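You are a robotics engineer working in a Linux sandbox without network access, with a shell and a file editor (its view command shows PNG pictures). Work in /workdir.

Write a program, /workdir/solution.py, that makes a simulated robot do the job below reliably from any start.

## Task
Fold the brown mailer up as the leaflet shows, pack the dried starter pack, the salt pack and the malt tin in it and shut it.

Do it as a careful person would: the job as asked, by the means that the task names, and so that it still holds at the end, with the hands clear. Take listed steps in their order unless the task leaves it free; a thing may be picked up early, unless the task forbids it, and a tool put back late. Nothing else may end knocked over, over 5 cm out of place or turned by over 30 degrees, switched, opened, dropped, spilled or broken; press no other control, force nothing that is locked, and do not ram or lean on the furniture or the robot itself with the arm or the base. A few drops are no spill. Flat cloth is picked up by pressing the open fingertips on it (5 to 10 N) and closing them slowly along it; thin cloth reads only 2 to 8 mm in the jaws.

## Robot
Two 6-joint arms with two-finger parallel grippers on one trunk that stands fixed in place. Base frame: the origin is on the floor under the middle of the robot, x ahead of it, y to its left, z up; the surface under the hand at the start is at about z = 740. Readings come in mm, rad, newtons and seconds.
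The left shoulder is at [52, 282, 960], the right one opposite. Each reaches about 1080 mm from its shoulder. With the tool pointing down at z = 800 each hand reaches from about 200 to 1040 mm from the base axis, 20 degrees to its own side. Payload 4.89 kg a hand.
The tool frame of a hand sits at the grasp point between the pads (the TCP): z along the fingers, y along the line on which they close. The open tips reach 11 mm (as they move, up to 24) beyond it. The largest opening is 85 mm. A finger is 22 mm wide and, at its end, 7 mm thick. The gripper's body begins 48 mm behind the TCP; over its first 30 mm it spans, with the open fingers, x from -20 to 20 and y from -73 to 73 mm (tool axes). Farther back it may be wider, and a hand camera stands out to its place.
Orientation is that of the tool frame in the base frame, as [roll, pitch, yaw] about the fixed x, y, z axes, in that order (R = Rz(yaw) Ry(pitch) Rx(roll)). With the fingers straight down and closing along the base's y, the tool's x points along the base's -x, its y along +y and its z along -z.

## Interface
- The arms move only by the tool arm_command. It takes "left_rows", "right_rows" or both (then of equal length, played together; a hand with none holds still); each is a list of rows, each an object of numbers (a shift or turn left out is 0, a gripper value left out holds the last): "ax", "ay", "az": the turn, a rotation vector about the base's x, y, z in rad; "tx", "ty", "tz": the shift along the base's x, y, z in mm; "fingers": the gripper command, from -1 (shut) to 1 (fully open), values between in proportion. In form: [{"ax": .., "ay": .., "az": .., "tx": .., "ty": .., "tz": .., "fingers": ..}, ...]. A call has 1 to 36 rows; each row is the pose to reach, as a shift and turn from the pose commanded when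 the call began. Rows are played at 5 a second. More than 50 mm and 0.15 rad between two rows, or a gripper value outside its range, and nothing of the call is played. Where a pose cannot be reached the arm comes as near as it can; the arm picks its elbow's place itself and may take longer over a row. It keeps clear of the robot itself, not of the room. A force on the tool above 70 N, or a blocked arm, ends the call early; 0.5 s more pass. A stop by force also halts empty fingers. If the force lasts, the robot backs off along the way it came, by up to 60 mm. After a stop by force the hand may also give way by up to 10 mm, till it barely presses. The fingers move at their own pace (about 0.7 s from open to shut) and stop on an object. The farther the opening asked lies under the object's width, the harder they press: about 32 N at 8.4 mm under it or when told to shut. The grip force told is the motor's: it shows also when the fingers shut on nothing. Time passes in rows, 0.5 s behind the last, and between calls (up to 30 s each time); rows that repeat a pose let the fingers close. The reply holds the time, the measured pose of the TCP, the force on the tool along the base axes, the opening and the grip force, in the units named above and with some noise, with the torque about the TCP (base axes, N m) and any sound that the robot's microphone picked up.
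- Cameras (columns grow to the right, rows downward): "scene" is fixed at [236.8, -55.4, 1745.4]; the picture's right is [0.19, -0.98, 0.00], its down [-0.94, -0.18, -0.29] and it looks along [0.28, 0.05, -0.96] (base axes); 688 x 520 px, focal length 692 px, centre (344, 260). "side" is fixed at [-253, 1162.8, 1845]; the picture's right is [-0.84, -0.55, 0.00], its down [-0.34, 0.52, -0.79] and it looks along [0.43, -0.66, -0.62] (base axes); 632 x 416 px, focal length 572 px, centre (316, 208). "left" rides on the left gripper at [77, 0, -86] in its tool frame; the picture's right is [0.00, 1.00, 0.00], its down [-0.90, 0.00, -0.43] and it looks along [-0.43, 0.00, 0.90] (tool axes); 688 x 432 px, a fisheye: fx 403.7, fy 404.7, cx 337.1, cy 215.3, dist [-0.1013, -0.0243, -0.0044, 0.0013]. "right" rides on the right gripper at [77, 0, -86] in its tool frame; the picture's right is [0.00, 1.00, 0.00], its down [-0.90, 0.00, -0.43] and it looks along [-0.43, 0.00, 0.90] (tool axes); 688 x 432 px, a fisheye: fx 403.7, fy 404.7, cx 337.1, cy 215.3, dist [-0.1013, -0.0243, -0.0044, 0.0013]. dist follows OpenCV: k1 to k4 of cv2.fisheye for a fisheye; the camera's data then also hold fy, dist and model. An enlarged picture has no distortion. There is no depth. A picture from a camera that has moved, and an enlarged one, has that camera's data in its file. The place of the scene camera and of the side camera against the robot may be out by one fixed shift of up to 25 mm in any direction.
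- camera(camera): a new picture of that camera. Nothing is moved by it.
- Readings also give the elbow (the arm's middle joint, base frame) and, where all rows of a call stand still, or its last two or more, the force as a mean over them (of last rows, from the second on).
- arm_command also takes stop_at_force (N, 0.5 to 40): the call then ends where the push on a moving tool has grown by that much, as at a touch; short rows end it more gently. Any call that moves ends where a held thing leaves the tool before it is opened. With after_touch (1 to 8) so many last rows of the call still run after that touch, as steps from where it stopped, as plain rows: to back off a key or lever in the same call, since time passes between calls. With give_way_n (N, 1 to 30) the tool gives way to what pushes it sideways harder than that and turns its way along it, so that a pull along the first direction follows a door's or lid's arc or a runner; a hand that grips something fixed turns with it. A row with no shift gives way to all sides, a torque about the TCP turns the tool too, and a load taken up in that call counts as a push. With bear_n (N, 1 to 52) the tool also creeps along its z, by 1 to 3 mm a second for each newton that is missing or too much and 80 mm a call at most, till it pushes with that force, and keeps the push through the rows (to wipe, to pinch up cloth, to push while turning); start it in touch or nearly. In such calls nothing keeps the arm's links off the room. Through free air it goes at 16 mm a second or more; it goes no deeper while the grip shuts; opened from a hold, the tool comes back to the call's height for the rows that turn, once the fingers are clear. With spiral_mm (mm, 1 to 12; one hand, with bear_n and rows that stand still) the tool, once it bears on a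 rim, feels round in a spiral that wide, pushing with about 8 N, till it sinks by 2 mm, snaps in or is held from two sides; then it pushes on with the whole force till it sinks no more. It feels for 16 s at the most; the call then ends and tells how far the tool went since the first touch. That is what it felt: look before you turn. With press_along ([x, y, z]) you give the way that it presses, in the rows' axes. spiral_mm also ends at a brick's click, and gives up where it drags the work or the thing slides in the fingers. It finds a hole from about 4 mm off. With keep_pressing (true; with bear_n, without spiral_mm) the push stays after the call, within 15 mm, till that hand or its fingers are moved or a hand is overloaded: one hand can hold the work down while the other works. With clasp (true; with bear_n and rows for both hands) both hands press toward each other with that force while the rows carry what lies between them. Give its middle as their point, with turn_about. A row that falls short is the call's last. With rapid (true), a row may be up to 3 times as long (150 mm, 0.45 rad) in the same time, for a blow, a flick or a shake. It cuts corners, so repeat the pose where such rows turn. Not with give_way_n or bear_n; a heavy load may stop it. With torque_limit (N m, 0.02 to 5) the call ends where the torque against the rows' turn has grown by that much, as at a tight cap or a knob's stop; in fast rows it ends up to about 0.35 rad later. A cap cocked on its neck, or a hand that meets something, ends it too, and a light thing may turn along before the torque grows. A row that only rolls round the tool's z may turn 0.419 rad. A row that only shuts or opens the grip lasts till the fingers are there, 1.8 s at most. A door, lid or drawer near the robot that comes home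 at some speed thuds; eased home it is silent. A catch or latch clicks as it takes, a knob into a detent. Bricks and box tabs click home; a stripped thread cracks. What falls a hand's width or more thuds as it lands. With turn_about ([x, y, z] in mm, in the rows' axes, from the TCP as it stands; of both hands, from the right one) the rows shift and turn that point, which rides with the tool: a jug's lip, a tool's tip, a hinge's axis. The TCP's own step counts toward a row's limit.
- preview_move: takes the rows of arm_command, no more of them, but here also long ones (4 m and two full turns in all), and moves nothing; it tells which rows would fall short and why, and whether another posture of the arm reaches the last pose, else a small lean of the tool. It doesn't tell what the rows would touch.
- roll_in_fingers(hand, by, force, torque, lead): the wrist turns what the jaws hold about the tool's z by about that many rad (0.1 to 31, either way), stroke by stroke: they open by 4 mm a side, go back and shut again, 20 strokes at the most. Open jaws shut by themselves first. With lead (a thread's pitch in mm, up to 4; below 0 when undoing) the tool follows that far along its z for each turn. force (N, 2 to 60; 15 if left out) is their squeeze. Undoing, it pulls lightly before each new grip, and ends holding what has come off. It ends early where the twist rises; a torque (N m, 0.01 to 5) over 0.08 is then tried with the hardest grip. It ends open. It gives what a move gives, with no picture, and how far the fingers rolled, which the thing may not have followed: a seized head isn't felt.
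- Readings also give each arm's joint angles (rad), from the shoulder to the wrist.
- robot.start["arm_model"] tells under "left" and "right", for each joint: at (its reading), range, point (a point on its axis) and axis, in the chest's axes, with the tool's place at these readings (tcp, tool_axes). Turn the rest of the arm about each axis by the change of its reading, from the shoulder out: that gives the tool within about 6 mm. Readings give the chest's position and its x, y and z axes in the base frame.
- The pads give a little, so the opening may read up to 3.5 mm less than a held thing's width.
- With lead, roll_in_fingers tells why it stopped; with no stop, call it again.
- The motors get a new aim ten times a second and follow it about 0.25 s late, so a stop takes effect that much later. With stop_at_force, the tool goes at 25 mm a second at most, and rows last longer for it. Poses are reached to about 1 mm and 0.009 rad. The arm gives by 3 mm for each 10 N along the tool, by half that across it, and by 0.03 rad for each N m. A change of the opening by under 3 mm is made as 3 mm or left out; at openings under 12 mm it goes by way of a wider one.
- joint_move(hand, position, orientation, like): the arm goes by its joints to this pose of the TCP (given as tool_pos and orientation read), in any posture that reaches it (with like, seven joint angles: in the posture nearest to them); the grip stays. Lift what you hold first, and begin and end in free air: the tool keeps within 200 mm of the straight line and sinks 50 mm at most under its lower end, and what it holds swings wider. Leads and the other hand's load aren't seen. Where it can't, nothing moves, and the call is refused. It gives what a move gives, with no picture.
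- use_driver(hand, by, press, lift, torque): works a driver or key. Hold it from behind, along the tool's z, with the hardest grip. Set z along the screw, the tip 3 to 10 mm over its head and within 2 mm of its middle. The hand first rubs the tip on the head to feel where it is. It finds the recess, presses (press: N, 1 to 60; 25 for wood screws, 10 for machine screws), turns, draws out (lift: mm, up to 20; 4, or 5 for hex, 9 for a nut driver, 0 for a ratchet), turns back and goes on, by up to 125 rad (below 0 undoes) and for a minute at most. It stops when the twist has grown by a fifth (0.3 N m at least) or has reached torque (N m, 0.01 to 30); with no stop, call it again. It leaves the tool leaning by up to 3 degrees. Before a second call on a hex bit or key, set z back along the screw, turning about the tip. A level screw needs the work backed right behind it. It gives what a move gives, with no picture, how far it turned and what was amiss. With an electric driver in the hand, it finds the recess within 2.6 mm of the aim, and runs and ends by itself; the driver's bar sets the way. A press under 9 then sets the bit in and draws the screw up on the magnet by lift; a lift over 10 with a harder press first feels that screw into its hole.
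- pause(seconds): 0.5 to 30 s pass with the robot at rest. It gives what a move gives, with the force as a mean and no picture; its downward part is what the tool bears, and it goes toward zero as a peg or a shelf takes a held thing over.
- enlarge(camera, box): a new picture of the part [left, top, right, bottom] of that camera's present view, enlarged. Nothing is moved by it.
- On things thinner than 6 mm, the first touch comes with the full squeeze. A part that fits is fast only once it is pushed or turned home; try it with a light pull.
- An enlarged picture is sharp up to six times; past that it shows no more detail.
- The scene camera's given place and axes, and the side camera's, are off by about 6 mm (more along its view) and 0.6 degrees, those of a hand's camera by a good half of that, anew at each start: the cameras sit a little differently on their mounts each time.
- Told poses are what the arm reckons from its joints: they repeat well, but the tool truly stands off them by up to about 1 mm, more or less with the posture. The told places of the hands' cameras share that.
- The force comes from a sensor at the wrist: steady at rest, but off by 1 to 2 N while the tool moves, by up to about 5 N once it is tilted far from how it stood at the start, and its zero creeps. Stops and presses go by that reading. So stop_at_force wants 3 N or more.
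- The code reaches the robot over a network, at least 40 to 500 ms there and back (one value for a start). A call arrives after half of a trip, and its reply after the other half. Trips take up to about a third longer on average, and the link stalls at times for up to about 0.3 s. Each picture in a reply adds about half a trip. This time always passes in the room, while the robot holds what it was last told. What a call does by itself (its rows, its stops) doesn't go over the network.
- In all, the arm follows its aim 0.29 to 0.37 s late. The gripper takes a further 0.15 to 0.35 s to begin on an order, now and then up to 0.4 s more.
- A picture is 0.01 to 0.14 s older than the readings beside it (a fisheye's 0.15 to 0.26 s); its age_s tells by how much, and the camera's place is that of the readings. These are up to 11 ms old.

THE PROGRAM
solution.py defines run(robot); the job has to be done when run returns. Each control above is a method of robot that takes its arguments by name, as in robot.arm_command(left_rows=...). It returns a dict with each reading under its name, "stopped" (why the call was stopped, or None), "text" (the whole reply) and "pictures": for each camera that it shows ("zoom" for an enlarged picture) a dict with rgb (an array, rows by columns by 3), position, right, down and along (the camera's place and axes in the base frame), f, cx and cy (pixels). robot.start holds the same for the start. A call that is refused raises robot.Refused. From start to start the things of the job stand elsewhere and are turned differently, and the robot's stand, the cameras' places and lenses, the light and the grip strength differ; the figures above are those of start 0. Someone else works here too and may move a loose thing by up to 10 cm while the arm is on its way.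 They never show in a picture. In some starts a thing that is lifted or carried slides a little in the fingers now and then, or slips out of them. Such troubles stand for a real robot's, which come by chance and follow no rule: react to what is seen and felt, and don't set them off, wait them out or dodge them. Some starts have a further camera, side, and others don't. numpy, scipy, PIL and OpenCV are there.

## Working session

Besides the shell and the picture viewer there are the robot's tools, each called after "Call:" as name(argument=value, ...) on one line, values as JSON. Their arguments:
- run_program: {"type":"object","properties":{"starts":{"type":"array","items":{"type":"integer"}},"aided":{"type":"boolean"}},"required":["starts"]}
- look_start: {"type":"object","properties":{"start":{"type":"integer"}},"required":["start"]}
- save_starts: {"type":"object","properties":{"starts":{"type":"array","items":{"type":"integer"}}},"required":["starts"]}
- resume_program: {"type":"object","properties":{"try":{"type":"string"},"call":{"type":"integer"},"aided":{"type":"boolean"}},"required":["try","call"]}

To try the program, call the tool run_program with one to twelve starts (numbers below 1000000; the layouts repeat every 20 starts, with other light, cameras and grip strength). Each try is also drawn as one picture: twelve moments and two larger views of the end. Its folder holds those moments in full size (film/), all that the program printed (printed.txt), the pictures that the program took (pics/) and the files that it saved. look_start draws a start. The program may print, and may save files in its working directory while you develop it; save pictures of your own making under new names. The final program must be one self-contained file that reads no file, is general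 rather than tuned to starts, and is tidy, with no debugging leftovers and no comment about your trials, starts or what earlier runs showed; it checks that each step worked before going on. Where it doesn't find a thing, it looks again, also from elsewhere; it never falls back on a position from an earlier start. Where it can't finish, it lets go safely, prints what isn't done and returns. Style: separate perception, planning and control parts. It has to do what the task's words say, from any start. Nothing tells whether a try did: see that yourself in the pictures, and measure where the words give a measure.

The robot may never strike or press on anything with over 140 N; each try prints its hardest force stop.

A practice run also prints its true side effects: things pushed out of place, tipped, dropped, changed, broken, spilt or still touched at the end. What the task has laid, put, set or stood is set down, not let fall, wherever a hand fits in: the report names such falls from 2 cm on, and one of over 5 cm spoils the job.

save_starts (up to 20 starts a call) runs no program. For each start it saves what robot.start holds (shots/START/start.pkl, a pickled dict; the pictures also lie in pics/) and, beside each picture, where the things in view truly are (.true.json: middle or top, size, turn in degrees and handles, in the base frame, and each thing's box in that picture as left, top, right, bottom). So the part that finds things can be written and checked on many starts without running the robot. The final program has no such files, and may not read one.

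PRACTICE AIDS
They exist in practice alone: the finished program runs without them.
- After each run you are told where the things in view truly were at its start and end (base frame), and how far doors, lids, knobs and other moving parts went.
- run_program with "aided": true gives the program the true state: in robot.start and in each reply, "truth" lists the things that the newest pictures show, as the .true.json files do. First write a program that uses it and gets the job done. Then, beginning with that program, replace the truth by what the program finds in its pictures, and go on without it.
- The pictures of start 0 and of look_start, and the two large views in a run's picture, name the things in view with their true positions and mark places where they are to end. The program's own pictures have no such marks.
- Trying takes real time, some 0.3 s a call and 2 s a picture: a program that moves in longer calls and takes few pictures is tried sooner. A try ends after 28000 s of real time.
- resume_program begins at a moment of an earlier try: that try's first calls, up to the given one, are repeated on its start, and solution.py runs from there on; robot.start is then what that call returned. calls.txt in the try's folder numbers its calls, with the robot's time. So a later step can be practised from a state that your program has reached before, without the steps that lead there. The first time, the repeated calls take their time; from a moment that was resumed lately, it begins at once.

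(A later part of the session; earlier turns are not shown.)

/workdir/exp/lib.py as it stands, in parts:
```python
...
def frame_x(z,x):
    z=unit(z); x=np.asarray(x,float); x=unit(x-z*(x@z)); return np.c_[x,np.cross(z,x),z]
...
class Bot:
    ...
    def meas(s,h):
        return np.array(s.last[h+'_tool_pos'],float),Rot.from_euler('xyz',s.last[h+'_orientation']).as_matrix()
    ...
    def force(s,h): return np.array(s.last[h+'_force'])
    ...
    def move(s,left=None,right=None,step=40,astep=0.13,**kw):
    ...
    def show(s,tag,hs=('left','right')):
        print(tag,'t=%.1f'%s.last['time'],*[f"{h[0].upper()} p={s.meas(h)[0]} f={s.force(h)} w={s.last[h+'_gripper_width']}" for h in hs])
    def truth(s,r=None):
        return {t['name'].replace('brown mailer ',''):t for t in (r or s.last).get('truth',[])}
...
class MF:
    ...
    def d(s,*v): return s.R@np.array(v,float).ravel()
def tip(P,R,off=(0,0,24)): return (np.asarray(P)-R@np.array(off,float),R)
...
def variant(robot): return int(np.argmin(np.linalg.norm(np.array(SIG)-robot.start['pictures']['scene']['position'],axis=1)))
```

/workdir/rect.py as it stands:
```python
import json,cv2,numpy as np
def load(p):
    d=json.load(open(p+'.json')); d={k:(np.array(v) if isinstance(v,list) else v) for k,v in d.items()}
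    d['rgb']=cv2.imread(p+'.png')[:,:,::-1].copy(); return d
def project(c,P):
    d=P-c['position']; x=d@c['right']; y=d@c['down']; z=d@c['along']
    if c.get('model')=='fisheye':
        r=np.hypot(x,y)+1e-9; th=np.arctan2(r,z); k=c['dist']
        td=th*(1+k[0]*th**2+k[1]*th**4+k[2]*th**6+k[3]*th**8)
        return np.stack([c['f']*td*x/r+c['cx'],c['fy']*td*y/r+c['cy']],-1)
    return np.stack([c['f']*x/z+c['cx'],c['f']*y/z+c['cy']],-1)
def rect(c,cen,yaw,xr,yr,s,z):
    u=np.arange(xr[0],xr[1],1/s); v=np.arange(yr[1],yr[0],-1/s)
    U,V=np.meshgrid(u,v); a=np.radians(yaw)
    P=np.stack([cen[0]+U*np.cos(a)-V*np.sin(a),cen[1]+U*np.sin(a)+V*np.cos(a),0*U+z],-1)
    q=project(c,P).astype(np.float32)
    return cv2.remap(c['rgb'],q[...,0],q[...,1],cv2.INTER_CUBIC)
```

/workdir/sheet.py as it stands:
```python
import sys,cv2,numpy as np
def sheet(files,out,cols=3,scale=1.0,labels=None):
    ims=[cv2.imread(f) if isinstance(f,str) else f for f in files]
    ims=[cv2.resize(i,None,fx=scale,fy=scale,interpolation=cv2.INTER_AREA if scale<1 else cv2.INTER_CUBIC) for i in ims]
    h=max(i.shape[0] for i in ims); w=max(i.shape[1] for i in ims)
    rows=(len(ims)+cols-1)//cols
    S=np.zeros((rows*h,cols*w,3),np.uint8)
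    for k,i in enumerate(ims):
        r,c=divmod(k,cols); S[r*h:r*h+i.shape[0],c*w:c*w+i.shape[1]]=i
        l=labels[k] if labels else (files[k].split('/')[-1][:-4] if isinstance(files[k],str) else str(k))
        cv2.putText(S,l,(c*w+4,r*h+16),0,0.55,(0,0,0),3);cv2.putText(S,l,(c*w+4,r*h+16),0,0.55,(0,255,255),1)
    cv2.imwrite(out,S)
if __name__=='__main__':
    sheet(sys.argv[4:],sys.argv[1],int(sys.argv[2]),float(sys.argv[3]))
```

Call:
run_program(starts=[15,35,55], aided=true)

```text
start 15: the program ran to its end; ended at 30 s after 12 calls; force stops 0; side effects: parcel is still touched; picture: runs/008_start15/film.png
truly, at the start (base frame, mm): brown mailer middle [438.0, 126.0, 741.0], turned -105.0 degrees; dried starter pack middle [510.0, -119.0, 748.0], turned 171.0 degrees; brown mailer inside top [442.0, 125.0, 743.0], turned -105.0 degrees; salt pack middle [635.0, -127.0, 748.0], turned 94.0 degrees; malt tin middle [382.0, -257.0, 748.0], turned 127.0 degrees; lid disc middle [590.0, -360.0, 750.0], turned -90.0 degrees; raisin jar middle [525.0, -490.0, 799.0], turned -90.0 degrees; jar seal middle [495.0, -350.0, 745.0], turned -90.0 degrees; stoneware weight middle [405.0, -360.0, 752.0], turned -90.0 degrees; leaflet middle [804.0, -490.0, 873.0], turned -90.0 degrees; brown mailer left lid wing middle [622.0, 183.0, 741.0], turned to 0.0 degrees (shut 90.0, open 0.0); bored bung middle [405.0, -445.0, 749.0], turned -90.0 degrees; brown mailer lid middle [595.0, 83.0, 741.0], turned to -0.0 degrees (shut 90.0, open 0.0); brown mailer left back ear middle [546.0, 213.0, 741.0], turned to 0.0 degrees (shut 90.0, open 0.0); brown mailer back wall middle [517.0, 104.0, 741.0], turned to -0.0 degrees (shut 90.0, open 0.0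); brown mailer tuck flap middle [669.0, 62.0, 741.0], turned to -0.0 degrees (shut 90.0, open 0.0)
truly, at the end (base frame, mm): brown mailer middle [439.0, 126.0, 741.0], turned -105.0 degrees; dried starter pack middle [510.0, -119.0, 748.0], turned 171.0 degrees; brown mailer inside top [442.0, 125.0, 743.0], turned -105.0 degrees; salt pack middle [635.0, -127.0, 748.0], turned 94.0 degrees; malt tin middle [382.0, -257.0, 748.0], turned 127.0 degrees; brown mailer back wall middle [518.0, 104.0, 741.0], turned to 0.0 degrees (shut 90.0, open 0.0); brown mailer left outer wall middle [471.0, 246.0, 742.0], turned to 0.7 degrees (shut 90.0, open 0.0); brown mailer left back ear middle [546.0, 213.0, 742.0], turned to 0.0 degrees (shut 90.0, open 0.0); brown mailer front wall middle [360.0, 148.0, 742.0], turned to 0.0 degrees (shut 90.0, open 0.0); brown mailer left wall top middle [480.0, 278.0, 742.0], turned to 0.3 degrees (shut 90.0, open 0.0); brown mailer left front ear middle [391.0, 256.0, 742.0], turned to 0.0 degrees (shut 90.0, open 0.0); brown mailer lid middle [595.0, 83.0, 742.0], turned to -0.0 degrees (shut 90.0, open 0.0); brown mailer left inner wall middle [489.0, 310.0, 743.0], turned to 0.5 degrees (shut 90.0, open 0.0); brown mailer left lid wing middle [623.0, 184.0, 741.0], turned to 0.0 degrees (shut 90.0, open 0.0); brown mailer right back ear middle [486.0, -4.0, 742.0], turned to 0.0 degrees (shut 90.0, open 0.0); brown mailer right outer wall middle [406.0, 7.0, 742.0], turned to 0.0 degrees (shut 90.0, open 0.0)
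truly, parts that move: brown mailer left lid wing turns from 90 (shut) to 0 (open) degrees: 0 at the start, 0 to 0 on the way, 0 at the end; brown mailer lid turns from 90 (shut) to 0 (open) degrees: -0 at the start, -0 to -0 on the way, -0 at the end; brown mailer left back ear turns from 90 (shut) to 0 (open) degrees: 0 at the start, 0 to 0 on the way, 0 at the end; brown mailer back wall turns from 90 (shut) to 0 (open) degrees: -0 at the start, -0 to -0 on the way, 0 at the end; brown mailer tuck flap turns from 90 (shut) to 0 (open) degrees: -0 at the start, -0 to -0 on the way, -0 at the end; brown mailer left inner wall turns from 90 (shut) to 0 (open) degrees: -0 at the start, -0 to 9.4 on the way, 0.5 at the end; brown mailer left wall top turns from 90 (shut) to 0 (open) degrees: -0 at the start, -0 to 10.1 on the way, 0.3 at the end; brown mailer left outer wall turns from 90 (shut) to 0 (open) degrees: -0 at the start, -0 to 10.1 on the way, 0.7 at the end
variant 0 -3 1.5 s
hold t=7.7 L p=[522.7 346.3 764.3] f=[0.8 0.6 0. ] w=0.0 R p=[472.4 159.2 768.4] f=[-4.4 -1.9 17.7] w=0.0
0 F [-6.67  0.18  2.  ] [438.0, 126.0, 741.0] {}
2 F [-8.21 -0.65  0.  ] [438.0, 126.0, 741.0] {'liw': 1.8, 'lwt': 1.8, 'low': 0.2}
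5 F [-7.38  2.06 -0.1 ] [438.0, 126.0, 741.0] {'liw': 4.0, 'lwt': 4.2, 'low': 0.9}
10 F [-5.75  1.77  0.4 ] [438.0, 126.0, 741.0] {'liw': 7.0, 'lwt': 7.4, 'low': 3.0}
20 F [-3.52  0.4   0.  ] [438.0, 126.0, 741.0] {'liw': 9.4, 'lwt': 10.1, 'low': 10.1}
30 F [-0.06  0.61 -0.6 ] [438.0, 126.0, 741.0] {'liw': 0.5, 'low': 0.7, 'lwt': 0.3}
45 F [-0.43  0.82 -0.4 ] [438.0, 126.0, 741.0] {'low': 0.7, 'liw': 0.5, 'lwt': 0.3}
rel F [0.51 1.17 0.1 ] [438.0, 126.0, 741.0] {'low': 0.7, 'lwt': 0.3, 'liw': 0.5}
rel F [0.19 1.6  0.  ] [439.0, 126.0, 741.0] {'low': 0.7, 'lwt': 0.3, 'liw': 0.5}

start 35: the program ran to its end; ended at 25 s after 12 calls; force stops 0; side effects: parcel is still touched; picture: runs/008_start35/film.png
truly, at the start (base frame, mm): brown mailer middle [438.0, 126.0, 741.0], turned -105.0 degrees; dried starter pack middle [510.0, -119.0, 748.0], turned 171.0 degrees; brown mailer inside top [442.0, 125.0, 743.0], turned -105.0 degrees; salt pack middle [635.0, -127.0, 748.0], turned 94.0 degrees; malt tin middle [382.0, -257.0, 748.0], turned 127.0 degrees; lid disc middle [590.0, -360.0, 750.0], turned -90.0 degrees; brown mailer left back ear middle [546.0, 213.0, 741.0], turned to 0.0 degrees (shut 90.0, open 0.0); brown mailer back wall middle [517.0, 104.0, 741.0], turned to -0.0 degrees (shut 90.0, open 0.0); brown mailer left lid wing middle [622.0, 183.0, 741.0], turned to 0.0 degrees (shut 90.0, open 0.0); brown mailer lid middle [595.0, 83.0, 741.0], turned to -0.0 degrees (shut 90.0, open 0.0); brown mailer left outer wall middle [471.0, 245.0, 741.0], turned to -0.0 degrees (shut 90.0, open 0.0); raisin jar middle [525.0, -490.0, 799.0], turned -90.0 degrees; jar seal middle [495.0, -350.0, 745.0], turned -90.0 degrees;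 brown mailer left wall top middle [480.0, 278.0, 741.0], turned to -0.0 degrees (shut 90.0, open 0.0); leaflet middle [804.0, -490.0, 873.0], turned -90.0 degrees; brown mailer left inner wall middle [489.0, 310.0, 741.0], turned to -0.0 degrees (shut 90.0, open 0.0)
truly, at the end (base frame, mm): brown mailer middle [438.0, 126.0, 741.0], turned -105.0 degrees; dried starter pack middle [510.0, -119.0, 748.0], turned 171.0 degrees; brown mailer inside top [442.0, 125.0, 743.0], turned -105.0 degrees; salt pack middle [635.0, -127.0, 748.0], turned 94.0 degrees; malt tin middle [382.0, -257.0, 748.0], turned 127.0 degrees; brown mailer back wall middle [518.0, 104.0, 741.0], turned to 0.0 degrees (shut 90.0, open 0.0); brown mailer left outer wall middle [471.0, 246.0, 742.0], turned to 1.2 degrees (shut 90.0, open 0.0); brown mailer left back ear middle [546.0, 213.0, 742.0], turned to 0.0 degrees (shut 90.0, open 0.0); brown mailer front wall middle [360.0, 148.0, 742.0], turned to 0.0 degrees (shut 90.0, open 0.0); brown mailer left wall top middle [480.0, 278.0, 743.0], turned to -1.1 degrees (shut 90.0, open 0.0); brown mailer left front ear middle [391.0, 256.0, 742.0], turned to 0.0 degrees (shut 90.0, open 0.0); brown mailer lid middle [595.0, 83.0, 742.0], turned to -0.0 degrees (shut 90.0, open 0.0); brown mailer left inner wall middle [489.0, 310.0, 742.0], turned to -1.2 degrees (shut 90.0, open 0.0); brown mailer left lid wing middle [623.0, 183.0, 742.0], turned to 0.0 degrees (shut 90.0, open 0.0); brown mailer right back ear middle [486.0, -4.0, 742.0], turned to 0.0 degrees (shut 90.0, open 0.0); brown mailer right outer wall middle [406.0, 6.0, 742.0], turned to 0.0 degrees (shut 90.0, open 0.0)
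truly, parts that move: brown mailer left back ear turns from 90 (shut) to 0 (open) degrees: 0 at the start, 0 to 0 on the way, 0 at the end; brown mailer back wall turns from 90 (shut) to 0 (open) degrees: -0 at the start, -0 to -0 on the way, 0 at the end; brown mailer left lid wing turns from 90 (shut) to 0 (open) degrees: 0 at the start, 0 to 0 on the way, 0 at the end; brown mailer lid turns from 90 (shut) to 0 (open) degrees: -0 at the start, -0 to -0 on the way, -0 at the end; brown mailer left outer wall turns from 90 (shut) to 0 (open) degrees: -0 at the start, -0 to 7.9 on the way, 1.2 at the end; brown mailer left wall top turns from 90 (shut) to 0 (open) degrees: -0 at the start, -1.1 to 12.3 on the way, -1.1 at the end; brown mailer left inner wall turns from 90 (shut) to 0 (open) degrees: -0 at the start, -1.2 to 11.7 on the way, -1.2 at the end; brown mailer front wall turns from 90 (shut) to 0 (open) degrees: 0 at the start, 0 to 0 on the way, 0 at the end
variant 1 -3 3 s
hold t=6.9 L p=[522.9 346.5 764.4] f=[1.3 0.8 2.5] w=0.0 R p=[472.6 159.4 769.2] f=[-2.8 -2.5 19.6] w=0.0
0 F [-11.68   0.7    1.5 ] [438.0, 126.0, 741.0] {}
2 F [-11.17   0.73  -0.3 ] [438.0, 126.0, 741.0] {'liw': 2.0, 'lwt': 2.0}
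5 F [-8.6  -0.75  0.8 ] [438.0, 126.0, 741.0] {'liw': 4.9, 'lwt': 4.6}
10 F [-6.65 -1.47 -0.1 ] [438.0, 126.0, 741.0] {'liw': 9.1, 'lwt': 9.4, 'low': 0.8}
20 F [-3.83 -0.4  -0.1 ] [438.0, 126.0, 741.0] {'liw': 11.7, 'lwt': 12.3, 'low': 7.9}
30 F [-0.17 -0.15 -0.9 ] [438.0, 126.0, 741.0] {'liw': -1.2, 'low': 1.2, 'lwt': -1.1}
45 F [ 0.26  0.17 -0.5 ] [438.0, 126.0, 741.0] {'low': 1.2, 'liw': -1.2, 'lwt': -1.1}
rel F [ 0.53 -0.06 -0.5 ] [438.0, 126.0, 741.0] {'low': 1.2, 'lwt': -1.1, 'liw': -1.2}
rel F [ 0.36  0.2  -0.3 ] [438.0, 126.0, 741.0] {'low': 1.2, 'lwt': -1.1, 'liw': -1.2}

start 55: the program ran to its end; ended at 26 s after 12 calls; force stops 0; side effects: parcel is still touched; picture: runs/008_start55/film.png
truly, at the start (base frame, mm): brown mailer middle [438.0, 126.0, 741.0], turned -105.0 degrees; dried starter pack middle [510.0, -120.0, 748.0], turned 171.0 degrees; brown mailer inside top [442.0, 125.0, 743.0], turned -105.0 degrees; salt pack middle [635.0, -127.0, 748.0], turned 94.0 degrees; malt tin middle [382.0, -257.0, 748.0], turned 127.0 degrees; brown mailer left back ear middle [546.0, 213.0, 741.0], turned to 0.0 degrees (shut 90.0, open 0.0); brown mailer left lid wing middle [623.0, 183.0, 741.0], turned to 0.0 degrees (shut 90.0, open 0.0); brown mailer back wall middle [517.0, 104.0, 741.0], turned to -0.0 degrees (shut 90.0, open 0.0); brown mailer lid middle [595.0, 83.0, 741.0], turned to -0.0 degrees (shut 90.0, open 0.0); brown mailer left outer wall middle [471.0, 245.0, 741.0], turned to -0.0 degrees (shut 90.0, open 0.0); brown mailer tuck flap middle [669.0, 62.0, 741.0], turned to -0.0 degrees (shut 90.0, open 0.0); brown mailer left wall top middle [480.0, 278.0, 741.0], turned to -0.0 degrees (shut 90.0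, open 0.0); brown mailer left inner wall middle [489.0, 310.0, 741.0], turned to -0.0 degrees (shut 90.0, open 0.0); brown mailer right lid wing middle [567.0, -18.0, 741.0], turned to 0.0 degrees (shut 90.0, open 0.0); jar seal middle [495.0, -350.0, 745.0], turned -90.0 degrees; brown mailer right back ear middle [486.0, -4.0, 741.0], turned to 0.0 degrees (shut 90.0, open 0.0)
truly, at the end (base frame, mm): brown mailer middle [438.0, 126.0, 741.0], turned -105.0 degrees; dried starter pack middle [510.0, -120.0, 748.0], turned 171.0 degrees; brown mailer inside top [442.0, 125.0, 743.0], turned -105.0 degrees; salt pack middle [635.0, -127.0, 748.0], turned 94.0 degrees; malt tin middle [382.0, -257.0, 748.0], turned 127.0 degrees; brown mailer back wall middle [517.0, 104.0, 742.0], turned to 0.1 degrees (shut 90.0, open 0.0); brown mailer front wall middle [359.0, 148.0, 742.0], turned to 0.0 degrees (shut 90.0, open 0.0); brown mailer right outer wall middle [405.0, 7.0, 742.0], turned to 0.0 degrees (shut 90.0, open 0.0); brown mailer right back ear middle [486.0, -4.0, 742.0], turned to 0.0 degrees (shut 90.0, open 0.0); brown mailer left outer wall middle [471.0, 246.0, 741.0], turned to 0.0 degrees (shut 90.0, open 0.0); brown mailer left back ear middle [546.0, 213.0, 742.0], turned to 0.0 degrees (shut 90.0, open 0.0); brown mailer right front ear middle [331.0, 39.0, 742.0], turned to 0.0 degrees (shut 90.0, open 0.0); brown mailer lid middle [595.0, 83.0, 744.0], turned to 2.8 degrees (shut 90.0, open 0.0); brown mailer right wall top middle [396.0, -26.0, 742.0], turned to -0.0 degrees (shut 90.0, open 0.0); brown mailer left front ear middle [390.0, 256.0, 742.0], turned to 0.0 degrees (shut 90.0, open 0.0); brown mailer left wall top middle [480.0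, 278.0, 742.0], turned to -0.0 degrees (shut 90.0, open 0.0)
truly, parts that move: brown mailer left back ear turns from 90 (shut) to 0 (open) degrees: 0 at the start, 0 to 0 on the way, 0 at the end; brown mailer left lid wing turns from 90 (shut) to 0 (open) degrees: 0 at the start, 0 to 0 on the way, 0 at the end; brown mailer back wall turns from 90 (shut) to 0 (open) degrees: -0 at the start, -0 to 14.4 on the way, 0.1 at the end; brown mailer lid turns from 90 (shut) to 0 (open) degrees: -0 at the start, -0 to 18.3 on the way, 2.8 at the end; brown mailer left outer wall turns from 90 (shut) to 0 (open) degrees: -0 at the start, -0 to -0 on the way, 0 at the end; brown mailer tuck flap turns from 90 (shut) to 0 (open) degrees: -0 at the start, -0 to 6.3 on the way, 6.3 at the end; brown mailer left wall top turns from 90 (shut) to 0 (open) degrees: -0 at the start, -0 to -0 on the way, -0 at the end; brown mailer left inner wall turns from 90 (shut) to 0 (open) degrees: -0 at the start, -0 to -0 on the way, -0 at the end
variant 2 -3 2 l
hold t=6.0 L p=[710.   53.5 764.7] f=[0.  0.1 1.5] w=0.0 R p=[451.6 115.3 768. ] f=[-4.4 -2.9 17.5] w=0.0
0 F [0.66 8.36 0.8 ] [438.0, 126.0, 741.0] {}
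2 F [-0.31  6.96 -0.2 ] [438.0, 126.0, 741.0] {'bw': 0.9, 'l': 1.4}
5 F [-0.19  6.89 -0.1 ] [438.0, 126.0, 741.0] {'tf': 0.3, 'bw': 2.6, 'l': 3.1}
10 F [-0.17  7.2   0.4 ] [438.0, 126.0, 741.0] {'tf': 1.8, 'bw': 4.8, 'l': 6.4}
20 F [-0.13  6.28  0.9 ] [438.0, 126.0, 741.0] {'tf': 5.1, 'bw': 9.6, 'l': 12.5}
30 F [-0.71  3.43  0.2 ] [438.0, 126.0, 741.0] {'tf': 6.3, 'bw': 14.4, 'l': 18.3}
45 F [ 0.08 -0.29 -0.6 ] [438.0, 126.0, 741.0] {'l': 2.8}
rel F [ 0.1  -0.39 -0.5 ] [438.0, 126.0, 741.0] {'l': 2.8}
rel F [ 0.42 -0.41 -0.3 ] [438.0, 126.0, 741.0] {'l': 2.8}
```

```bash
cd /workdir; cat > exp/e2.py <<'E'
def run(robot):
    V=variant(robot)
    b=Bot(robot); t=b.truth()['brown mailer']; M=MF(t['centre'],t['yaw'])
    print('variant',V)
    out=np.array([0,-1.,0]); hinge=np.array([-25,-51.6,0]); L=61; hold=(-15,38); lean=(-.4,-.4,-1); th=-3
    up=np.array([0,0,1.])
    RR=frame_x(M.d(*lean),M.d(1,1,0))
    RL=frame_x(M.d(-out*np.tan(np.radians(th))-up),M.d(out))
    off=(-11,0,24); h=-0.7
    def arc(x,r,dz=0): return tip(M.p(hinge+out*r*np.cos(x)+up*(h+dz+r*np.sin(x))),RL,off)
    b.move(left=[([420,300,1000],None,0),arc(0,L+5,100),arc(0,L+5,12)],right=[([520,-200,1000],None,0),tip(M.p(*hold,120),RR),tip(M.p(*hold,18),RR)])
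    b.move(left=[arc(0,L+5)]*3,right=[(b.cmd['right'][0]-[0,0,24],None)]*3,step=6); b.show('hold')
    b.last=robot.camera(camera='left')
    def rep(a):
        t=b.truth(); print(a,'F',b.force('left')@M.R,(b.meas('left')[0]-M.c)@M.R,t['brown mailer']['centre'],{''.join(w[0] for w in k.split()):v['now'] for k,v in t.items() if abs(v.get('now',0))>0.1})
    if V==0:
        r=L-6
        b.move(left=[arc(0,r)]*3,step=1.5); rep(0)
        a0=0
        for a in (4,10,20,30,45,60):
            aa=np.radians(np.linspace(a0,a,4)[1:]); a0=a
            b.move(left=[arc(x,r) for x in list(aa)+[aa[-1]]*3]); rep(a)
    else:
        b.move(left=[arc(0,L-2)]*3,step=1.5); rep(0)
        for dz in (0,4,6,8,8,8):
            p=b.cmd['left'][0]
            b.move(left=[(p+up*dz*i/4,None) for i in (1,2,3,4,4,4)],bear_n=11,press_along=[float(x) for x in M.d(-out)]); rep(dz)
    b.move(left=[(b.cmd['left'][0]+M.d(out*50),None)]); rep('rel')
    b.last=robot.pause(seconds=3); rep('rel')
    a=b.truth()['front wall']['now']
    if a<12: return
    for A in (70,90,110,130,150):
        a=b.truth()['front wall']['now']
        x=np.radians(a)
        b.move(left=[tip(M.p(hinge+out*(61*np.cos(x)+15)+up*max(1,61*np.sin(x)-15)),RL,off)])
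        w=[]
        for x in np.radians(np.linspace(a,A,8)):
            if x<np.pi/2: w.append(tip(M.p(hinge+out*(61*np.cos(x)+1.5)+up*max(1,61*np.sin(x)-12)),RL,off))
            else: w.append(tip(M.p(hinge+out*(49*np.cos(x)+1.5)+up*(49*np.sin(x)+2.5)),RL,off))
        b.move(left=w+w[-1:]*3); rep(A)
        b.move(left=w[::-1]+[(w[0][0]+M.d(out*15),None)]); rep('rel')
    b.last=robot.pause(seconds=10); rep('rel')
E
cat exp/lib.py exp/e2.py > solution.py
```

```text
(no output)
```

Call:
run_program(starts=[15,35], aided=true)

```text
start 15: the program ran to its end; ended at 78 s after 28 calls; force stops 0; side effects: parcel is still touched; picture: runs/009_start15/film.png
truly, at the start (base frame, mm): brown mailer middle [438.0, 126.0, 741.0], turned -105.0 degrees; dried starter pack middle [510.0, -119.0, 748.0], turned 171.0 degrees; brown mailer inside top [442.0, 125.0, 743.0], turned -105.0 degrees; salt pack middle [635.0, -127.0, 748.0], turned 94.0 degrees; malt tin middle [382.0, -257.0, 748.0], turned 127.0 degrees; lid disc middle [590.0, -360.0, 750.0], turned -90.0 degrees; raisin jar middle [525.0, -490.0, 799.0], turned -90.0 degrees; jar seal middle [495.0, -350.0, 745.0], turned -90.0 degrees; stoneware weight middle [405.0, -360.0, 752.0], turned -90.0 degrees; leaflet middle [804.0, -490.0, 873.0], turned -90.0 degrees; brown mailer left lid wing middle [622.0, 183.0, 741.0], turned to 0.0 degrees (shut 90.0, open 0.0); bored bung middle [405.0, -445.0, 749.0], turned -90.0 degrees; brown mailer lid middle [595.0, 83.0, 741.0], turned to -0.0 degrees (shut 90.0, open 0.0); brown mailer left back ear middle [546.0, 213.0, 741.0], turned to 0.0 degrees (shut 90.0, open 0.0); brown mailer back wall middle [517.0, 104.0, 741.0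], turned to -0.0 degrees (shut 90.0, open 0.0); brown mailer tuck flap middle [669.0, 62.0, 741.0], turned to -0.0 degrees (shut 90.0, open 0.0)
truly, at the end (base frame, mm): brown mailer middle [442.0, 126.0, 741.0], turned -105.0 degrees; dried starter pack middle [510.0, -119.0, 748.0], turned 171.0 degrees; brown mailer inside top [446.0, 125.0, 743.0], turned -105.0 degrees; salt pack middle [635.0, -127.0, 748.0], turned 94.0 degrees; malt tin middle [382.0, -257.0, 748.0], turned 127.0 degrees; brown mailer back wall middle [521.0, 104.0, 742.0], turned to 0.3 degrees (shut 90.0, open 0.0); brown mailer front wall middle [386.0, 142.0, 771.0], turned to 76.2 degrees (shut 90.0, open 0.0); brown mailer left front ear middle [414.0, 251.0, 769.0], turned to -4.7 degrees (shut 90.0, open 0.0); brown mailer left back ear middle [550.0, 213.0, 742.0], turned to 0.1 degrees (shut 90.0, open 0.0); brown mailer lid middle [599.0, 83.0, 742.0], turned to -0.1 degrees (shut 90.0, open 0.0); brown mailer right back ear middle [490.0, -4.0, 742.0], turned to 0.1 degrees (shut 90.0, open 0.0); brown mailer left outer wall middle [475.0, 246.0, 742.0], turned to 0.2 degrees (shut 90.0, open 0.0); brown mailer right outer wall middle [409.0, 7.0, 742.0], turned to 0.2 degrees (shut 90.0, open 0.0); brown mailer right front ear middle [354.0, 34.0, 769.0], turned to -4.7 degrees (shut 90.0, open 0.0); brown mailer left lid wing middle [627.0, 183.0, 742.0], turned to -0.0 degrees (shut 90.0, open 0.0); brown mailer left wall top middle [484.0, 278.0, 742.0], turned to -0.0 degrees (shut 90.0, open 0.0)
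truly, parts that move: brown mailer left lid wing turns from 90 (shut) to 0 (open) degrees: 0 at the start, 0 to 0 on the way, -0 at the end; brown mailer lid turns from 90 (shut) to 0 (open) degrees: -0 at the start, -0.1 to -0 on the way, -0.1 at the end; brown mailer left back ear turns from 90 (shut) to 0 (open) degrees: 0 at the start, 0 to 0.1 on the way, 0.1 at the end; brown mailer back wall turns from 90 (shut) to 0 (open) degrees: -0 at the start, -0 to 3.4 on the way, 0.3 at the end; brown mailer tuck flap turns from 90 (shut) to 0 (open) degrees: -0 at the start, -0 to -0 on the way, -0 at the end; brown mailer front wall turns from 90 (shut) to 0 (open) degrees: 0 at the start, 0 to 143.1 on the way, 76.2 at the end; brown mailer left front ear turns from 90 (shut) to 0 (open) degrees: -0 at the start, -17.5 to -0 on the way, -4.7 at the end; brown mailer right back ear turns from 90 (shut) to 0 (open) degrees: 0 at the start, 0 to 0.1 on the way, 0.1 at the end
2 
hold t=8.0 L p=[321.1 182.8 764.3] f=[0.6 0.6 1.6] w=0.0 R p=[484.6 120.4 768.1] f=[-9.5 -4.1 32.2] w=0.0
0 F [ -0.8  -12.85   6.8 ] [ -24.73 -120.2    24.4 ] [440.0, 126.0, 741.0] {}
4 F [-1.56 -8.49  0.3 ] [ -24.86 -119.71   26.3 ] [440.0, 126.0, 741.0] {'fw': 1.9}
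10 F [-2.54 -9.07 -1.3 ] [ -24.87 -119.3    32.4 ] [440.0, 126.0, 742.0] {'bw': 0.4, 'fw': 6.7}
20 F [-1.88 -9.61 -1.  ] [ -25.17 -117.41   41.7 ] [441.0, 126.0, 744.0] {'bw': 2.5, 'fw': 10.0, 'low': 0.5, 'row': 0.4}
30 F [ -2.63 -13.75   0.4 ] [ -24.8  -114.52   49.9 ] [442.0, 126.0, 744.0] {'bw': 3.4, 'fw': 15.5, 'low': 0.6, 'row': 0.6}
45 F [ -1.64 -12.03   5.6 ] [ -24.93 -104.41   63.2 ] [442.0, 126.0, 741.0] {'bw': 0.4, 'fw': 39.2, 'low': 0.6, 'row': 0.6}
60 F [ -3.03 -11.89  10.6 ] [-24.79 -92.16  74.7 ] [442.0, 126.0, 741.0] {'bw': 0.4, 'fw': 54.9, 'low': 0.6, 'row': 0.6}
rel F [-0.76  0.52  0.3 ] [ -24.42 -138.75   71.7 ] [442.0, 126.0, 741.0] {'bw': 0.4, 'fw': 25.0, 'low': 0.6, 'row': 0.6}
rel F [-0.48  1.01 -0.3 ] [ -24.47 -138.56   71.7 ] [442.0, 126.0, 741.0] {'bw': 0.3, 'fw': 25.0, 'low': 0.6, 'row': 0.6}
70 F [ 0.39 -4.55  2.2 ] [-24.45 -84.92  70.7 ] [442.0, 126.0, 741.0] {'bw': 0.3, 'fw': 64.5, 'low': 0.6, 'row': 0.6}
rel F [-0.09  1.11 -0.3 ] [ -24.35 -132.83   38.1 ] [442.0, 126.0, 741.0] {'bw': 0.3, 'fw': 31.7, 'low': 0.6, 'row': 0.6}
90 F [-0.08 -2.4   0.2 ] [-24.66 -64.07  75.3 ] [442.0, 126.0, 742.0] {'bw': 0.3, 'fw': 84.9, 'low': 0.6, 'row': 0.6}
rel F [-0.38  1.04  0.3 ] [ -24.6  -129.58   44.8 ] [442.0, 126.0, 741.0] {'bw': 0.3, 'fw': 43.1, 'low': 0.6, 'row': 0.6}
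110 F [-0.68 -2.87  2.7 ] [-24.54 -46.74  73.7 ] [442.0, 126.0, 741.0] {'bw': 0.3, 'fw': 103.8, 'low': 0.6, 'row': 0.6}
rel F [0.19 0.46 0.4 ] [ -24.5  -122.62   54.4 ] [442.0, 126.0, 741.0] {'bw': 0.3, 'fw': 53.8, 'low': 0.6, 'row': 0.6}
130 F [ 0.67 -2.1   3.8 ] [-24.65 -31.25  65.4 ] [442.0, 126.0, 741.0] {'fw': 124.8, 'bw': 0.3, 'low': 0.6, 'row': 0.6}
rel F [-0.65  0.86  0.3 ] [ -24.63 -113.65   61.9 ] [442.0, 126.0, 741.0] {'bw': 0.3, 'fw': 65.7, 'low': 0.6, 'row': 0.6}
150 F [ 0.54 -4.72  9.5 ] [-24.41 -20.93  54.5 ] [442.0, 126.0, 741.0] {'fw': 143.1, 'bw': 0.3, 'lfe': -17.5, 'low': 0.2, 'rfe': -17.5, 'row': 0.2}
rel F [0.28 0.9  0.3 ] [ -24.66 -102.68   68.3 ] [442.0, 126.0, 741.0] {'bw': 0.3, 'fw': 76.2, 'lfe': -4.7, 'low': 0.2, 'row': 0.2, 'rfe': -4.7}
rel F [0.35 1.02 0.4 ] [ -24.69 -102.59   68.3 ] [442.0, 126.0, 741.0] {'bw': 0.3, 'fw': 76.2, 'lfe': -4.7, 'low': 0.2, 'row': 0.2, 'rfe': -4.7}

start 35: the program ran to its end; ended at 25 s after 12 calls; force stops 0; side effects: parcel is still touched; picture: runs/009_start35/film.png
truly, at the start (base frame, mm): brown mailer middle [438.0, 126.0, 741.0], turned -105.0 degrees; dried starter pack middle [510.0, -119.0, 748.0], turned 171.0 degrees; brown mailer inside top [442.0, 125.0, 743.0], turned -105.0 degrees; salt pack middle [635.0, -127.0, 748.0], turned 94.0 degrees; malt tin middle [382.0, -257.0, 748.0], turned 127.0 degrees; lid disc middle [590.0, -360.0, 750.0], turned -90.0 degrees; brown mailer left back ear middle [546.0, 213.0, 741.0], turned to 0.0 degrees (shut 90.0, open 0.0); brown mailer back wall middle [517.0, 104.0, 741.0], turned to -0.0 degrees (shut 90.0, open 0.0); brown mailer left lid wing middle [622.0, 183.0, 741.0], turned to 0.0 degrees (shut 90.0,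 open 0.0); brown mailer lid middle [595.0, 83.0, 741.0], turned to -0.0 degrees (shut 90.0, open 0.0); brown mailer left outer wall middle [471.0, 245.0, 741.0], turned to -0.0 degrees (shut 90.0, open 0.0); raisin jar middle [525.0, -490.0, 799.0], turned -90.0 degrees; jar seal middle [495.0, -350.0, 745.0], turned -90.0 degrees; brown mailer left wall top middle [480.0, 278.0, 741.0], turned to -0.0 degrees (shut 90.0, open 0.0); leaflet middle [804.0, -490.0, 873.0], turned -90.0 degrees; brown mailer left inner wall middle [489.0, 310.0, 741.0], turned to -0.0 degrees (shut 90.0, open 0.0)
truly, at the end (base frame, mm): brown mailer middle [441.0, 126.0, 741.0], turned -105.0 degrees; dried starter pack middle [510.0, -119.0, 748.0], turned 171.0 degrees; brown mailer inside top [445.0, 125.0, 743.0], turned -105.0 degrees; salt pack middle [635.0, -127.0, 748.0], turned 94.0 degrees; malt tin middle [382.0, -257.0, 748.0], turned 127.0 degrees; brown mailer back wall middle [520.0, 104.0, 742.0], turned to 0.2 degrees (shut 90.0, open 0.0); brown mailer front wall middle [362.0, 148.0, 742.0], turned to 0.2 degrees (shut 90.0, open 0.0); brown mailer left back ear middle [549.0, 213.0, 742.0], turned to 0.1 degrees (shut 90.0, open 0.0); brown mailer lid middle [598.0, 83.0, 742.0], turned to 0.3 degrees (shut 90.0, open 0.0); brown mailer right back ear middle [489.0, -4.0, 742.0], turned to 0.1 degrees (shut 90.0, open 0.0); brown mailer left outer wall middle [474.0, 246.0, 742.0], turned to 0.3 degrees (shut 90.0, open 0.0); brown mailer left front ear middle [393.0, 256.0, 742.0], turned to 0.0 degrees (shut 90.0, open 0.0); brown mailer right outer wall middle [408.0, 7.0, 742.0], turned to 0.3 degrees (shut 90.0, open 0.0); brown mailer left lid wing middle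 [626.0, 184.0, 742.0], turned to 0.0 degrees (shut 90.0, open 0.0); brown mailer left wall top middle [483.0, 278.0, 742.0], turned to -0.0 degrees (shut 90.0, open 0.0); brown mailer right lid wing middle [570.0, -17.0, 742.0], turned to -0.0 degrees (shut 90.0, open 0.0)
truly, parts that move: brown mailer left back ear turns from 90 (shut) to 0 (open) degrees: 0 at the start, 0 to 0.1 on the way, 0.1 at the end; brown mailer back wall turns from 90 (shut) to 0 (open) degrees: -0 at the start, -0 to 6.9 on the way, 0.2 at the end; brown mailer left lid wing turns from 90 (shut) to 0 (open) degrees: 0 at the start, 0 to 0 on the way, 0 at the end; brown mailer lid turns from 90 (shut) to 0 (open) degrees: -0 at the start, -0 to 0.3 on the way, 0.3 at the end; brown mailer left outer wall turns from 90 (shut) to 0 (open) degrees: -0 at the start, -0 to 1.2 on the way, 0.3 at the end; brown mailer left wall top turns from 90 (shut) to 0 (open) degrees: -0 at the start, -0 to -0 on the way, -0 at the end; brown mailer left inner wall turns from 90 (shut) to 0 (open) degrees: -0 at the start, -0 to -0 on the way, -0 at the end; brown mailer front wall turns from 90 (shut) to 0 (open) degrees: 0 at the start, 0 to 11.6 on the way, 0.2 at the end
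variant 1
  off by right 14.0 
hold t=7.5 L p=[321.1 182.6 764.4] f=[0.1 0.6 1.2] w=0.0 R p=[484.3 120.1 768.9] f=[-7.2 -4.1 34.9] w=0.0
0 F [ 0.33 -3.95  2.2 ] [ -24.71 -121.85   24.4 ] [438.0, 126.0, 741.0] {}
0 F [ -0.63 -11.56   5.1 ] [ -24.67 -120.8    24.5 ] [439.0, 126.0, 741.0] {}
4 F [-0.43 -8.81 -1.  ] [ -24.9  -120.35   26.5 ] [440.0, 126.0, 741.0] {'fw': 2.1}
6 F [-0.48 -9.03 -1.6 ] [ -24.9  -118.79   32.8 ] [441.0, 126.0, 742.0] {'bw': 0.5, 'fw': 6.8}
8 F [-0.2  -9.68 -1.1 ] [ -24.83 -117.53   40.2 ] [441.0, 126.0, 744.0] {'bw': 2.4, 'fw': 8.8, 'low': 0.5, 'row': 0.5}
8 F [ -0.63 -10.42  -1.6 ] [ -25.22 -116.08   49.  ] [441.0, 126.0, 746.0] {'bw': 4.9, 'fw': 10.5, 'low': 0.9, 'row': 0.9}
8 F [ 0.54 -8.97 -1.  ] [ -25.15 -114.41   56.6 ] [442.0, 126.0, 748.0] {'bw': 6.9, 'fw': 11.6, 'low': 1.2, 'row': 1.2}
rel F [ 0.75  0.3  -0.4 ] [ -24.31 -161.18   57.3 ] [441.0, 126.0, 741.0] {'bw': 0.2, 'fw': 0.2, 'l': 0.3, 'low': 0.3, 'row': 0.3}
rel F [ 0.87  0.23 -0.4 ] [ -24.29 -160.87   57.4 ] [441.0, 126.0, 741.0] {'bw': 0.2, 'fw': 0.2, 'l': 0.3, 'low': 0.3, 'row': 0.3}
```

```bash
cd /workdir; tail -3 runs/009_start15/calls.txt; cat > exp/e3.py <<'E'
def run(robot):
    b=Bot(robot); M=MF([442,125.5],-105)
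    out=np.array([0,-1.,0]); hinge=np.array([-25,-51.6,0]); th=-3
    up=np.array([0,0,1.])
    RL=frame_x(M.d(-out*np.tan(np.radians(th))-up),M.d(out))
    off=(-11,0,24)
    b.last=robot.camera(camera='left')
    def rep(a):
        t=b.truth(); print(a,'F',b.force('left')@M.R,'R',b.force('right')[2],(b.meas('left')[0]-M.c)@M.R,{''.join(w[0] for w in k.split()):v['now'] for k,v in t.items() if abs(v.get('now',0))>0.9})
    def at(a,r=50):
        x=np.radians(a); return tip(M.p(hinge+out*(r*np.cos(x)+1.5*np.sin(x))+up*(r*np.sin(x)+1.5-1.5*np.cos(x))),RL,off)
    def go(a0,a1): b.move(left=[at(a) for a in np.linspace(a0,a1,max(2,int(abs(a1-a0)/10)+1))]+[at(a1)]*2)
    def w(s): b.last=robot.pause(seconds=s)
    go(60,60); w(1.5); rep('zero')
    go(60,92); w(1.5); rep(92)
    go(92,110); w(1.5); rep(110)
    go(110,128); w(1.5); rep(128)
    go(128,143); w(1.5); rep(143)
    w(15); rep(143)
    go(143,110); w(1.5); rep(110)
    go(110,60); rep('rel')
    go(60,143);go(143,60); rep('rel')
    go(60,160); rep(160); go(160,60); rep('rel')
    def ins(a,r=50):
        x=np.radians(a); return tip(M.p([-70,-51.6,0]+out*(r*np.cos(x)-1.5*np.sin(x))+up*(r*np.sin(x)+1.5+1.5*np.cos(x))),RL,(11,0,24))
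    b.move(left=[(b.cmd['left'][0]+[0,0,40],None),(ins(100)[0]+[0,0,30],None),ins(100)])
    a0=100
    for A in (60,30,5):
        b.move(left=[ins(a) for a in np.linspace(a0,A,8)]+[ins(A)]*6); rep(A)
        b.move(left=[ins(a) for a in np.linspace(A,a0,8)]); rep('rel')
E
cat exp/lib.py exp/e3.py > solution.py
```

```text
26 63.7 s arm_command
27 66.5 s arm_command
28 77.4 s pause
```

Call:
resume_program(try="009_start15", call=28, aided=true)

```text
start 15: the program ran to its end; ended at 159 s after 26 calls; force stops 0; side effects: parcel is still touched; picture: runs/010_start15/film.png
truly, at the start (base frame, mm): brown mailer middle [438.0, 126.0, 741.0], turned -105.0 degrees; dried starter pack middle [510.0, -119.0, 748.0], turned 171.0 degrees; brown mailer inside top [442.0, 125.0, 743.0], turned -105.0 degrees; salt pack middle [635.0, -127.0, 748.0], turned 94.0 degrees; malt tin middle [382.0, -257.0, 748.0], turned 127.0 degrees; lid disc middle [590.0, -360.0, 750.0], turned -90.0 degrees; raisin jar middle [525.0, -490.0, 799.0], turned -90.0 degrees; jar seal middle [495.0, -350.0, 745.0], turned -90.0 degrees; stoneware weight middle [405.0, -360.0, 752.0], turned -90.0 degrees; leaflet middle [804.0, -490.0, 873.0], turned -90.0 degrees; brown mailer left lid wing middle [622.0, 183.0, 741.0], turned to 0.0 degrees (shut 90.0, open 0.0); bored bung middle [405.0, -445.0, 749.0], turned -90.0 degrees; brown mailer lid middle [595.0, 83.0, 741.0], turned to -0.0 degrees (shut 90.0, open 0.0); brown mailer left back ear middle [546.0, 213.0, 741.0], turned to 0.0 degrees (shut 90.0, open 0.0); brown mailer back wall middle [517.0, 104.0, 741.0], turned to -0.0 degrees (shut 90.0, open 0.0); brown mailer tuck flap middle [669.0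, 62.0, 741.0], turned to -0.0 degrees (shut 90.0, open 0.0)
truly, at the end (base frame, mm): brown mailer middle [442.0, 126.0, 741.0], turned -105.0 degrees; dried starter pack middle [510.0, -119.0, 748.0], turned 171.0 degrees; brown mailer inside top [446.0, 125.0, 743.0], turned -105.0 degrees; salt pack middle [635.0, -127.0, 748.0], turned 94.0 degrees; malt tin middle [382.0, -257.0, 748.0], turned 127.0 degrees; brown mailer back wall middle [521.0, 104.0, 742.0], turned to 0.4 degrees (shut 90.0, open 0.0); brown mailer left front ear middle [398.0, 255.0, 756.0], turned to -3.2 degrees (shut 90.0, open 0.0); brown mailer left outer wall middle [475.0, 246.0, 742.0], turned to 0.4 degrees (shut 90.0, open 0.0); brown mailer front wall middle [367.0, 147.0, 757.0], turned to 31.4 degrees (shut 90.0, open 0.0); brown mailer left back ear middle [550.0, 213.0, 742.0], turned to 0.1 degrees (shut 90.0, open 0.0); brown mailer left wall top middle [484.0, 279.0, 742.0], turned to -0.0 degrees (shut 90.0, open 0.0); brown mailer lid middle [599.0, 83.0, 742.0], turned to -0.0 degrees (shut 90.0, open 0.0); brown mailer right back ear middle [490.0, -4.0, 742.0], turned to 0.1 degrees (shut 90.0, open 0.0); brown mailer right outer wall middle [409.0, 7.0, 742.0], turned to 0.3 degrees (shut 90.0, open 0.0); brown mailer left inner wall middle [493.0, 310.0, 742.0], turned to -0.0 degrees (shut 90.0, open 0.0); brown mailer left lid wing middle [626.0, 183.0, 742.0], turned to 0.0 degrees (shut 90.0, open 0.0)
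truly, parts that move: brown mailer left lid wing turns from 90 (shut) to 0 (open) degrees: 0 at the start, 0 to 0 on the way, 0 at the end; brown mailer lid turns from 90 (shut) to 0 (open) degrees: -0 at the start, -0.1 to -0 on the way, -0 at the end; brown mailer left back ear turns from 90 (shut) to 0 (open) degrees: 0 at the start, 0 to 0.1 on the way, 0.1 at the end; brown mailer back wall turns from 90 (shut) to 0 (open) degrees: -0 at the start, -0 to 3.4 on the way, 0.4 at the end; brown mailer tuck flap turns from 90 (shut) to 0 (open) degrees: -0 at the start, -0 to -0 on the way, -0 at the end; brown mailer front wall turns from 90 (shut) to 0 (open) degrees: 0 at the start, 0 to 154.1 on the way, 31.4 at the end; brown mailer left front ear turns from 90 (shut) to 0 (open) degrees: -0 at the start, -52.1 to -0 on the way, -3.2 at the end; brown mailer right back ear turns from 90 (shut) to 0 (open) degrees: 0 at the start, 0 to 0.1 on the way, 0.1 at the end
zero F [-0.24  0.14  1.4 ] R 29.2 [-24.75 -87.69  67.8 ] {'fw': 76.2, 'lfe': -4.7, 'rfe': -4.7}
92 F [0.24 0.27 1.  ] R 29.3 [-24.63 -61.47  75.9 ] {'fw': 91.8, 'lfe': -4.7, 'rfe': -4.7}
110 F [ 0.28 -0.65  1.2 ] R 29.7 [-24.43 -45.99  73.1 ] {'fw': 109.7, 'lfe': -4.7, 'rfe': -4.7}
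128 F [ 0.72 -1.15  1.2 ] R 29.6 [-24.47 -32.33  66.3 ] {'fw': 127.2, 'lfe': -4.7, 'rfe': -4.7}
143 F [ 0.37 -4.87  4.2 ] R 29.2 [-24.59 -23.36  58.4 ] {'fw': 140.8, 'lfe': -13.3, 'rfe': -13.3}
143 F [ 0.27 -4.48  4.1 ] R 29.3 [-24.71 -23.29  58.4 ] {'fw': 140.9, 'lfe': -13.4, 'rfe': -13.4}
110 F [ 0.54 -0.48  1.  ] R 29.3 [-25.11 -46.17  73.2 ] {'fw': 109.5, 'lfe': -4.8, 'rfe': -4.8}
rel F [-0.96  0.88  0.2 ] R 29.2 [-24.72 -87.79  68.7 ] {'fw': 83.0, 'lfe': -4.8, 'rfe': -4.8}
rel F [-0.57  0.98  0.9 ] R 29.4 [-24.97 -87.65  68.6 ] {'fw': 83.0, 'lfe': -4.9, 'rfe': -4.9}
160 F [ -1.16 -11.91  16.2 ] R 26.5 [-24.22 -16.64  48.4 ] {'fw': 154.1, 'lfe': -52.1, 'rfe': -52.1}
rel F [-0.96  0.88  0.7 ] R 29.0 [-24.46 -87.62  68.2 ] {'fw': 87.6, 'lfe': -27.6, 'rfe': -27.6}
60 F [0.51 2.73 1.6 ] R 28.7 [-69.6  -63.27  69.  ] {'bw': 1.1, 'lfe': -14.0, 'fw': 57.7}
rel F [-0.88  0.59  1.1 ] R 29.3 [-69.73 -29.14  73.7 ] {'lfe': -18.1, 'fw': 71.0}
30 F [-0.85  1.22  2.1 ] R 29.1 [-69.74 -82.05  51.4 ] {'lfe': -3.1, 'fw': 30.3}
rel F [-0.34  1.26  1.  ] R 29.2 [-69.32 -29.13  73.4 ] {'lfe': -9.5, 'fw': 58.3}
5 F [-0.48 -0.13  2.5 ] R 29.2 [-70.14 -88.67  30.4 ] {'fw': 5.0}
rel F [-0.45  0.5   0.8 ] R 28.9 [-69.86 -28.66  74.  ] {'lfe': -3.2, 'fw': 31.4}
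```

```bash
cd /workdir
for g in egl osmesa glfw; do MUJOCO_GL=$g timeout 20 python3 -c "
import mujoco
m=mujoco.MjModel.from_xml_string('<mujoco><worldbody><geom size=\"1\"/></worldbody></mujoco>');r=mujoco.Renderer(m,100,100);d=mujoco.MjData(m);r.update_scene(d);print('$g ok',r.render().shape)" 2>&1 | tail -1; done; which gcc cc g++; python3 -c "import numba" 2>&1 | tail -1
python3 - <<'E'
from rect import *
from sheet import sheet
ims=[]
for i in range(20):
    c=load(f'shots/{i}/pics/000_scene')
    r=rect(c,(0,0),-90,(-850,450),(50,950),0.38,740)[:,:,::-1].copy()
    for x in range(100,950,100): cv2.line(r,(0,int((950-x)*.38)),(8 if x%500 else 30,int((950-x)*.38)),(0,0,255),1)
    for y in range(-400,850,100): cv2.line(r,(int((850-y)*.38),334 if y%400 else 315),(int((850-y)*.38),342),(0,0,255),1)
    ims.append(r)
sheet(ims,'view/a.png',4,1)
E
```

```text
AttributeError: 'NoneType' object has no attribute 'eglQueryString'
AttributeError: 'NoneType' object has no attribute 'glGetError'
mujoco.FatalError: an OpenGL platform library has not been loaded into this process, this most likely means that a valid OpenGL context has not been created before mjr_makeContext was called
ModuleNotFoundError: No module named 'numba'which: no gcc in (/usr/local/sbin:/usr/local/bin:/usr/sbin:/usr/bin:/sbin:/bin)
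which: no cc in (/usr/local/sbin:/usr/local/bin:/usr/sbin:/usr/bin:/sbin:/bin)
which: no g++ in (/usr/local/sbin:/usr/local/bin:/usr/sbin:/usr/bin:/sbin:/bin)
```

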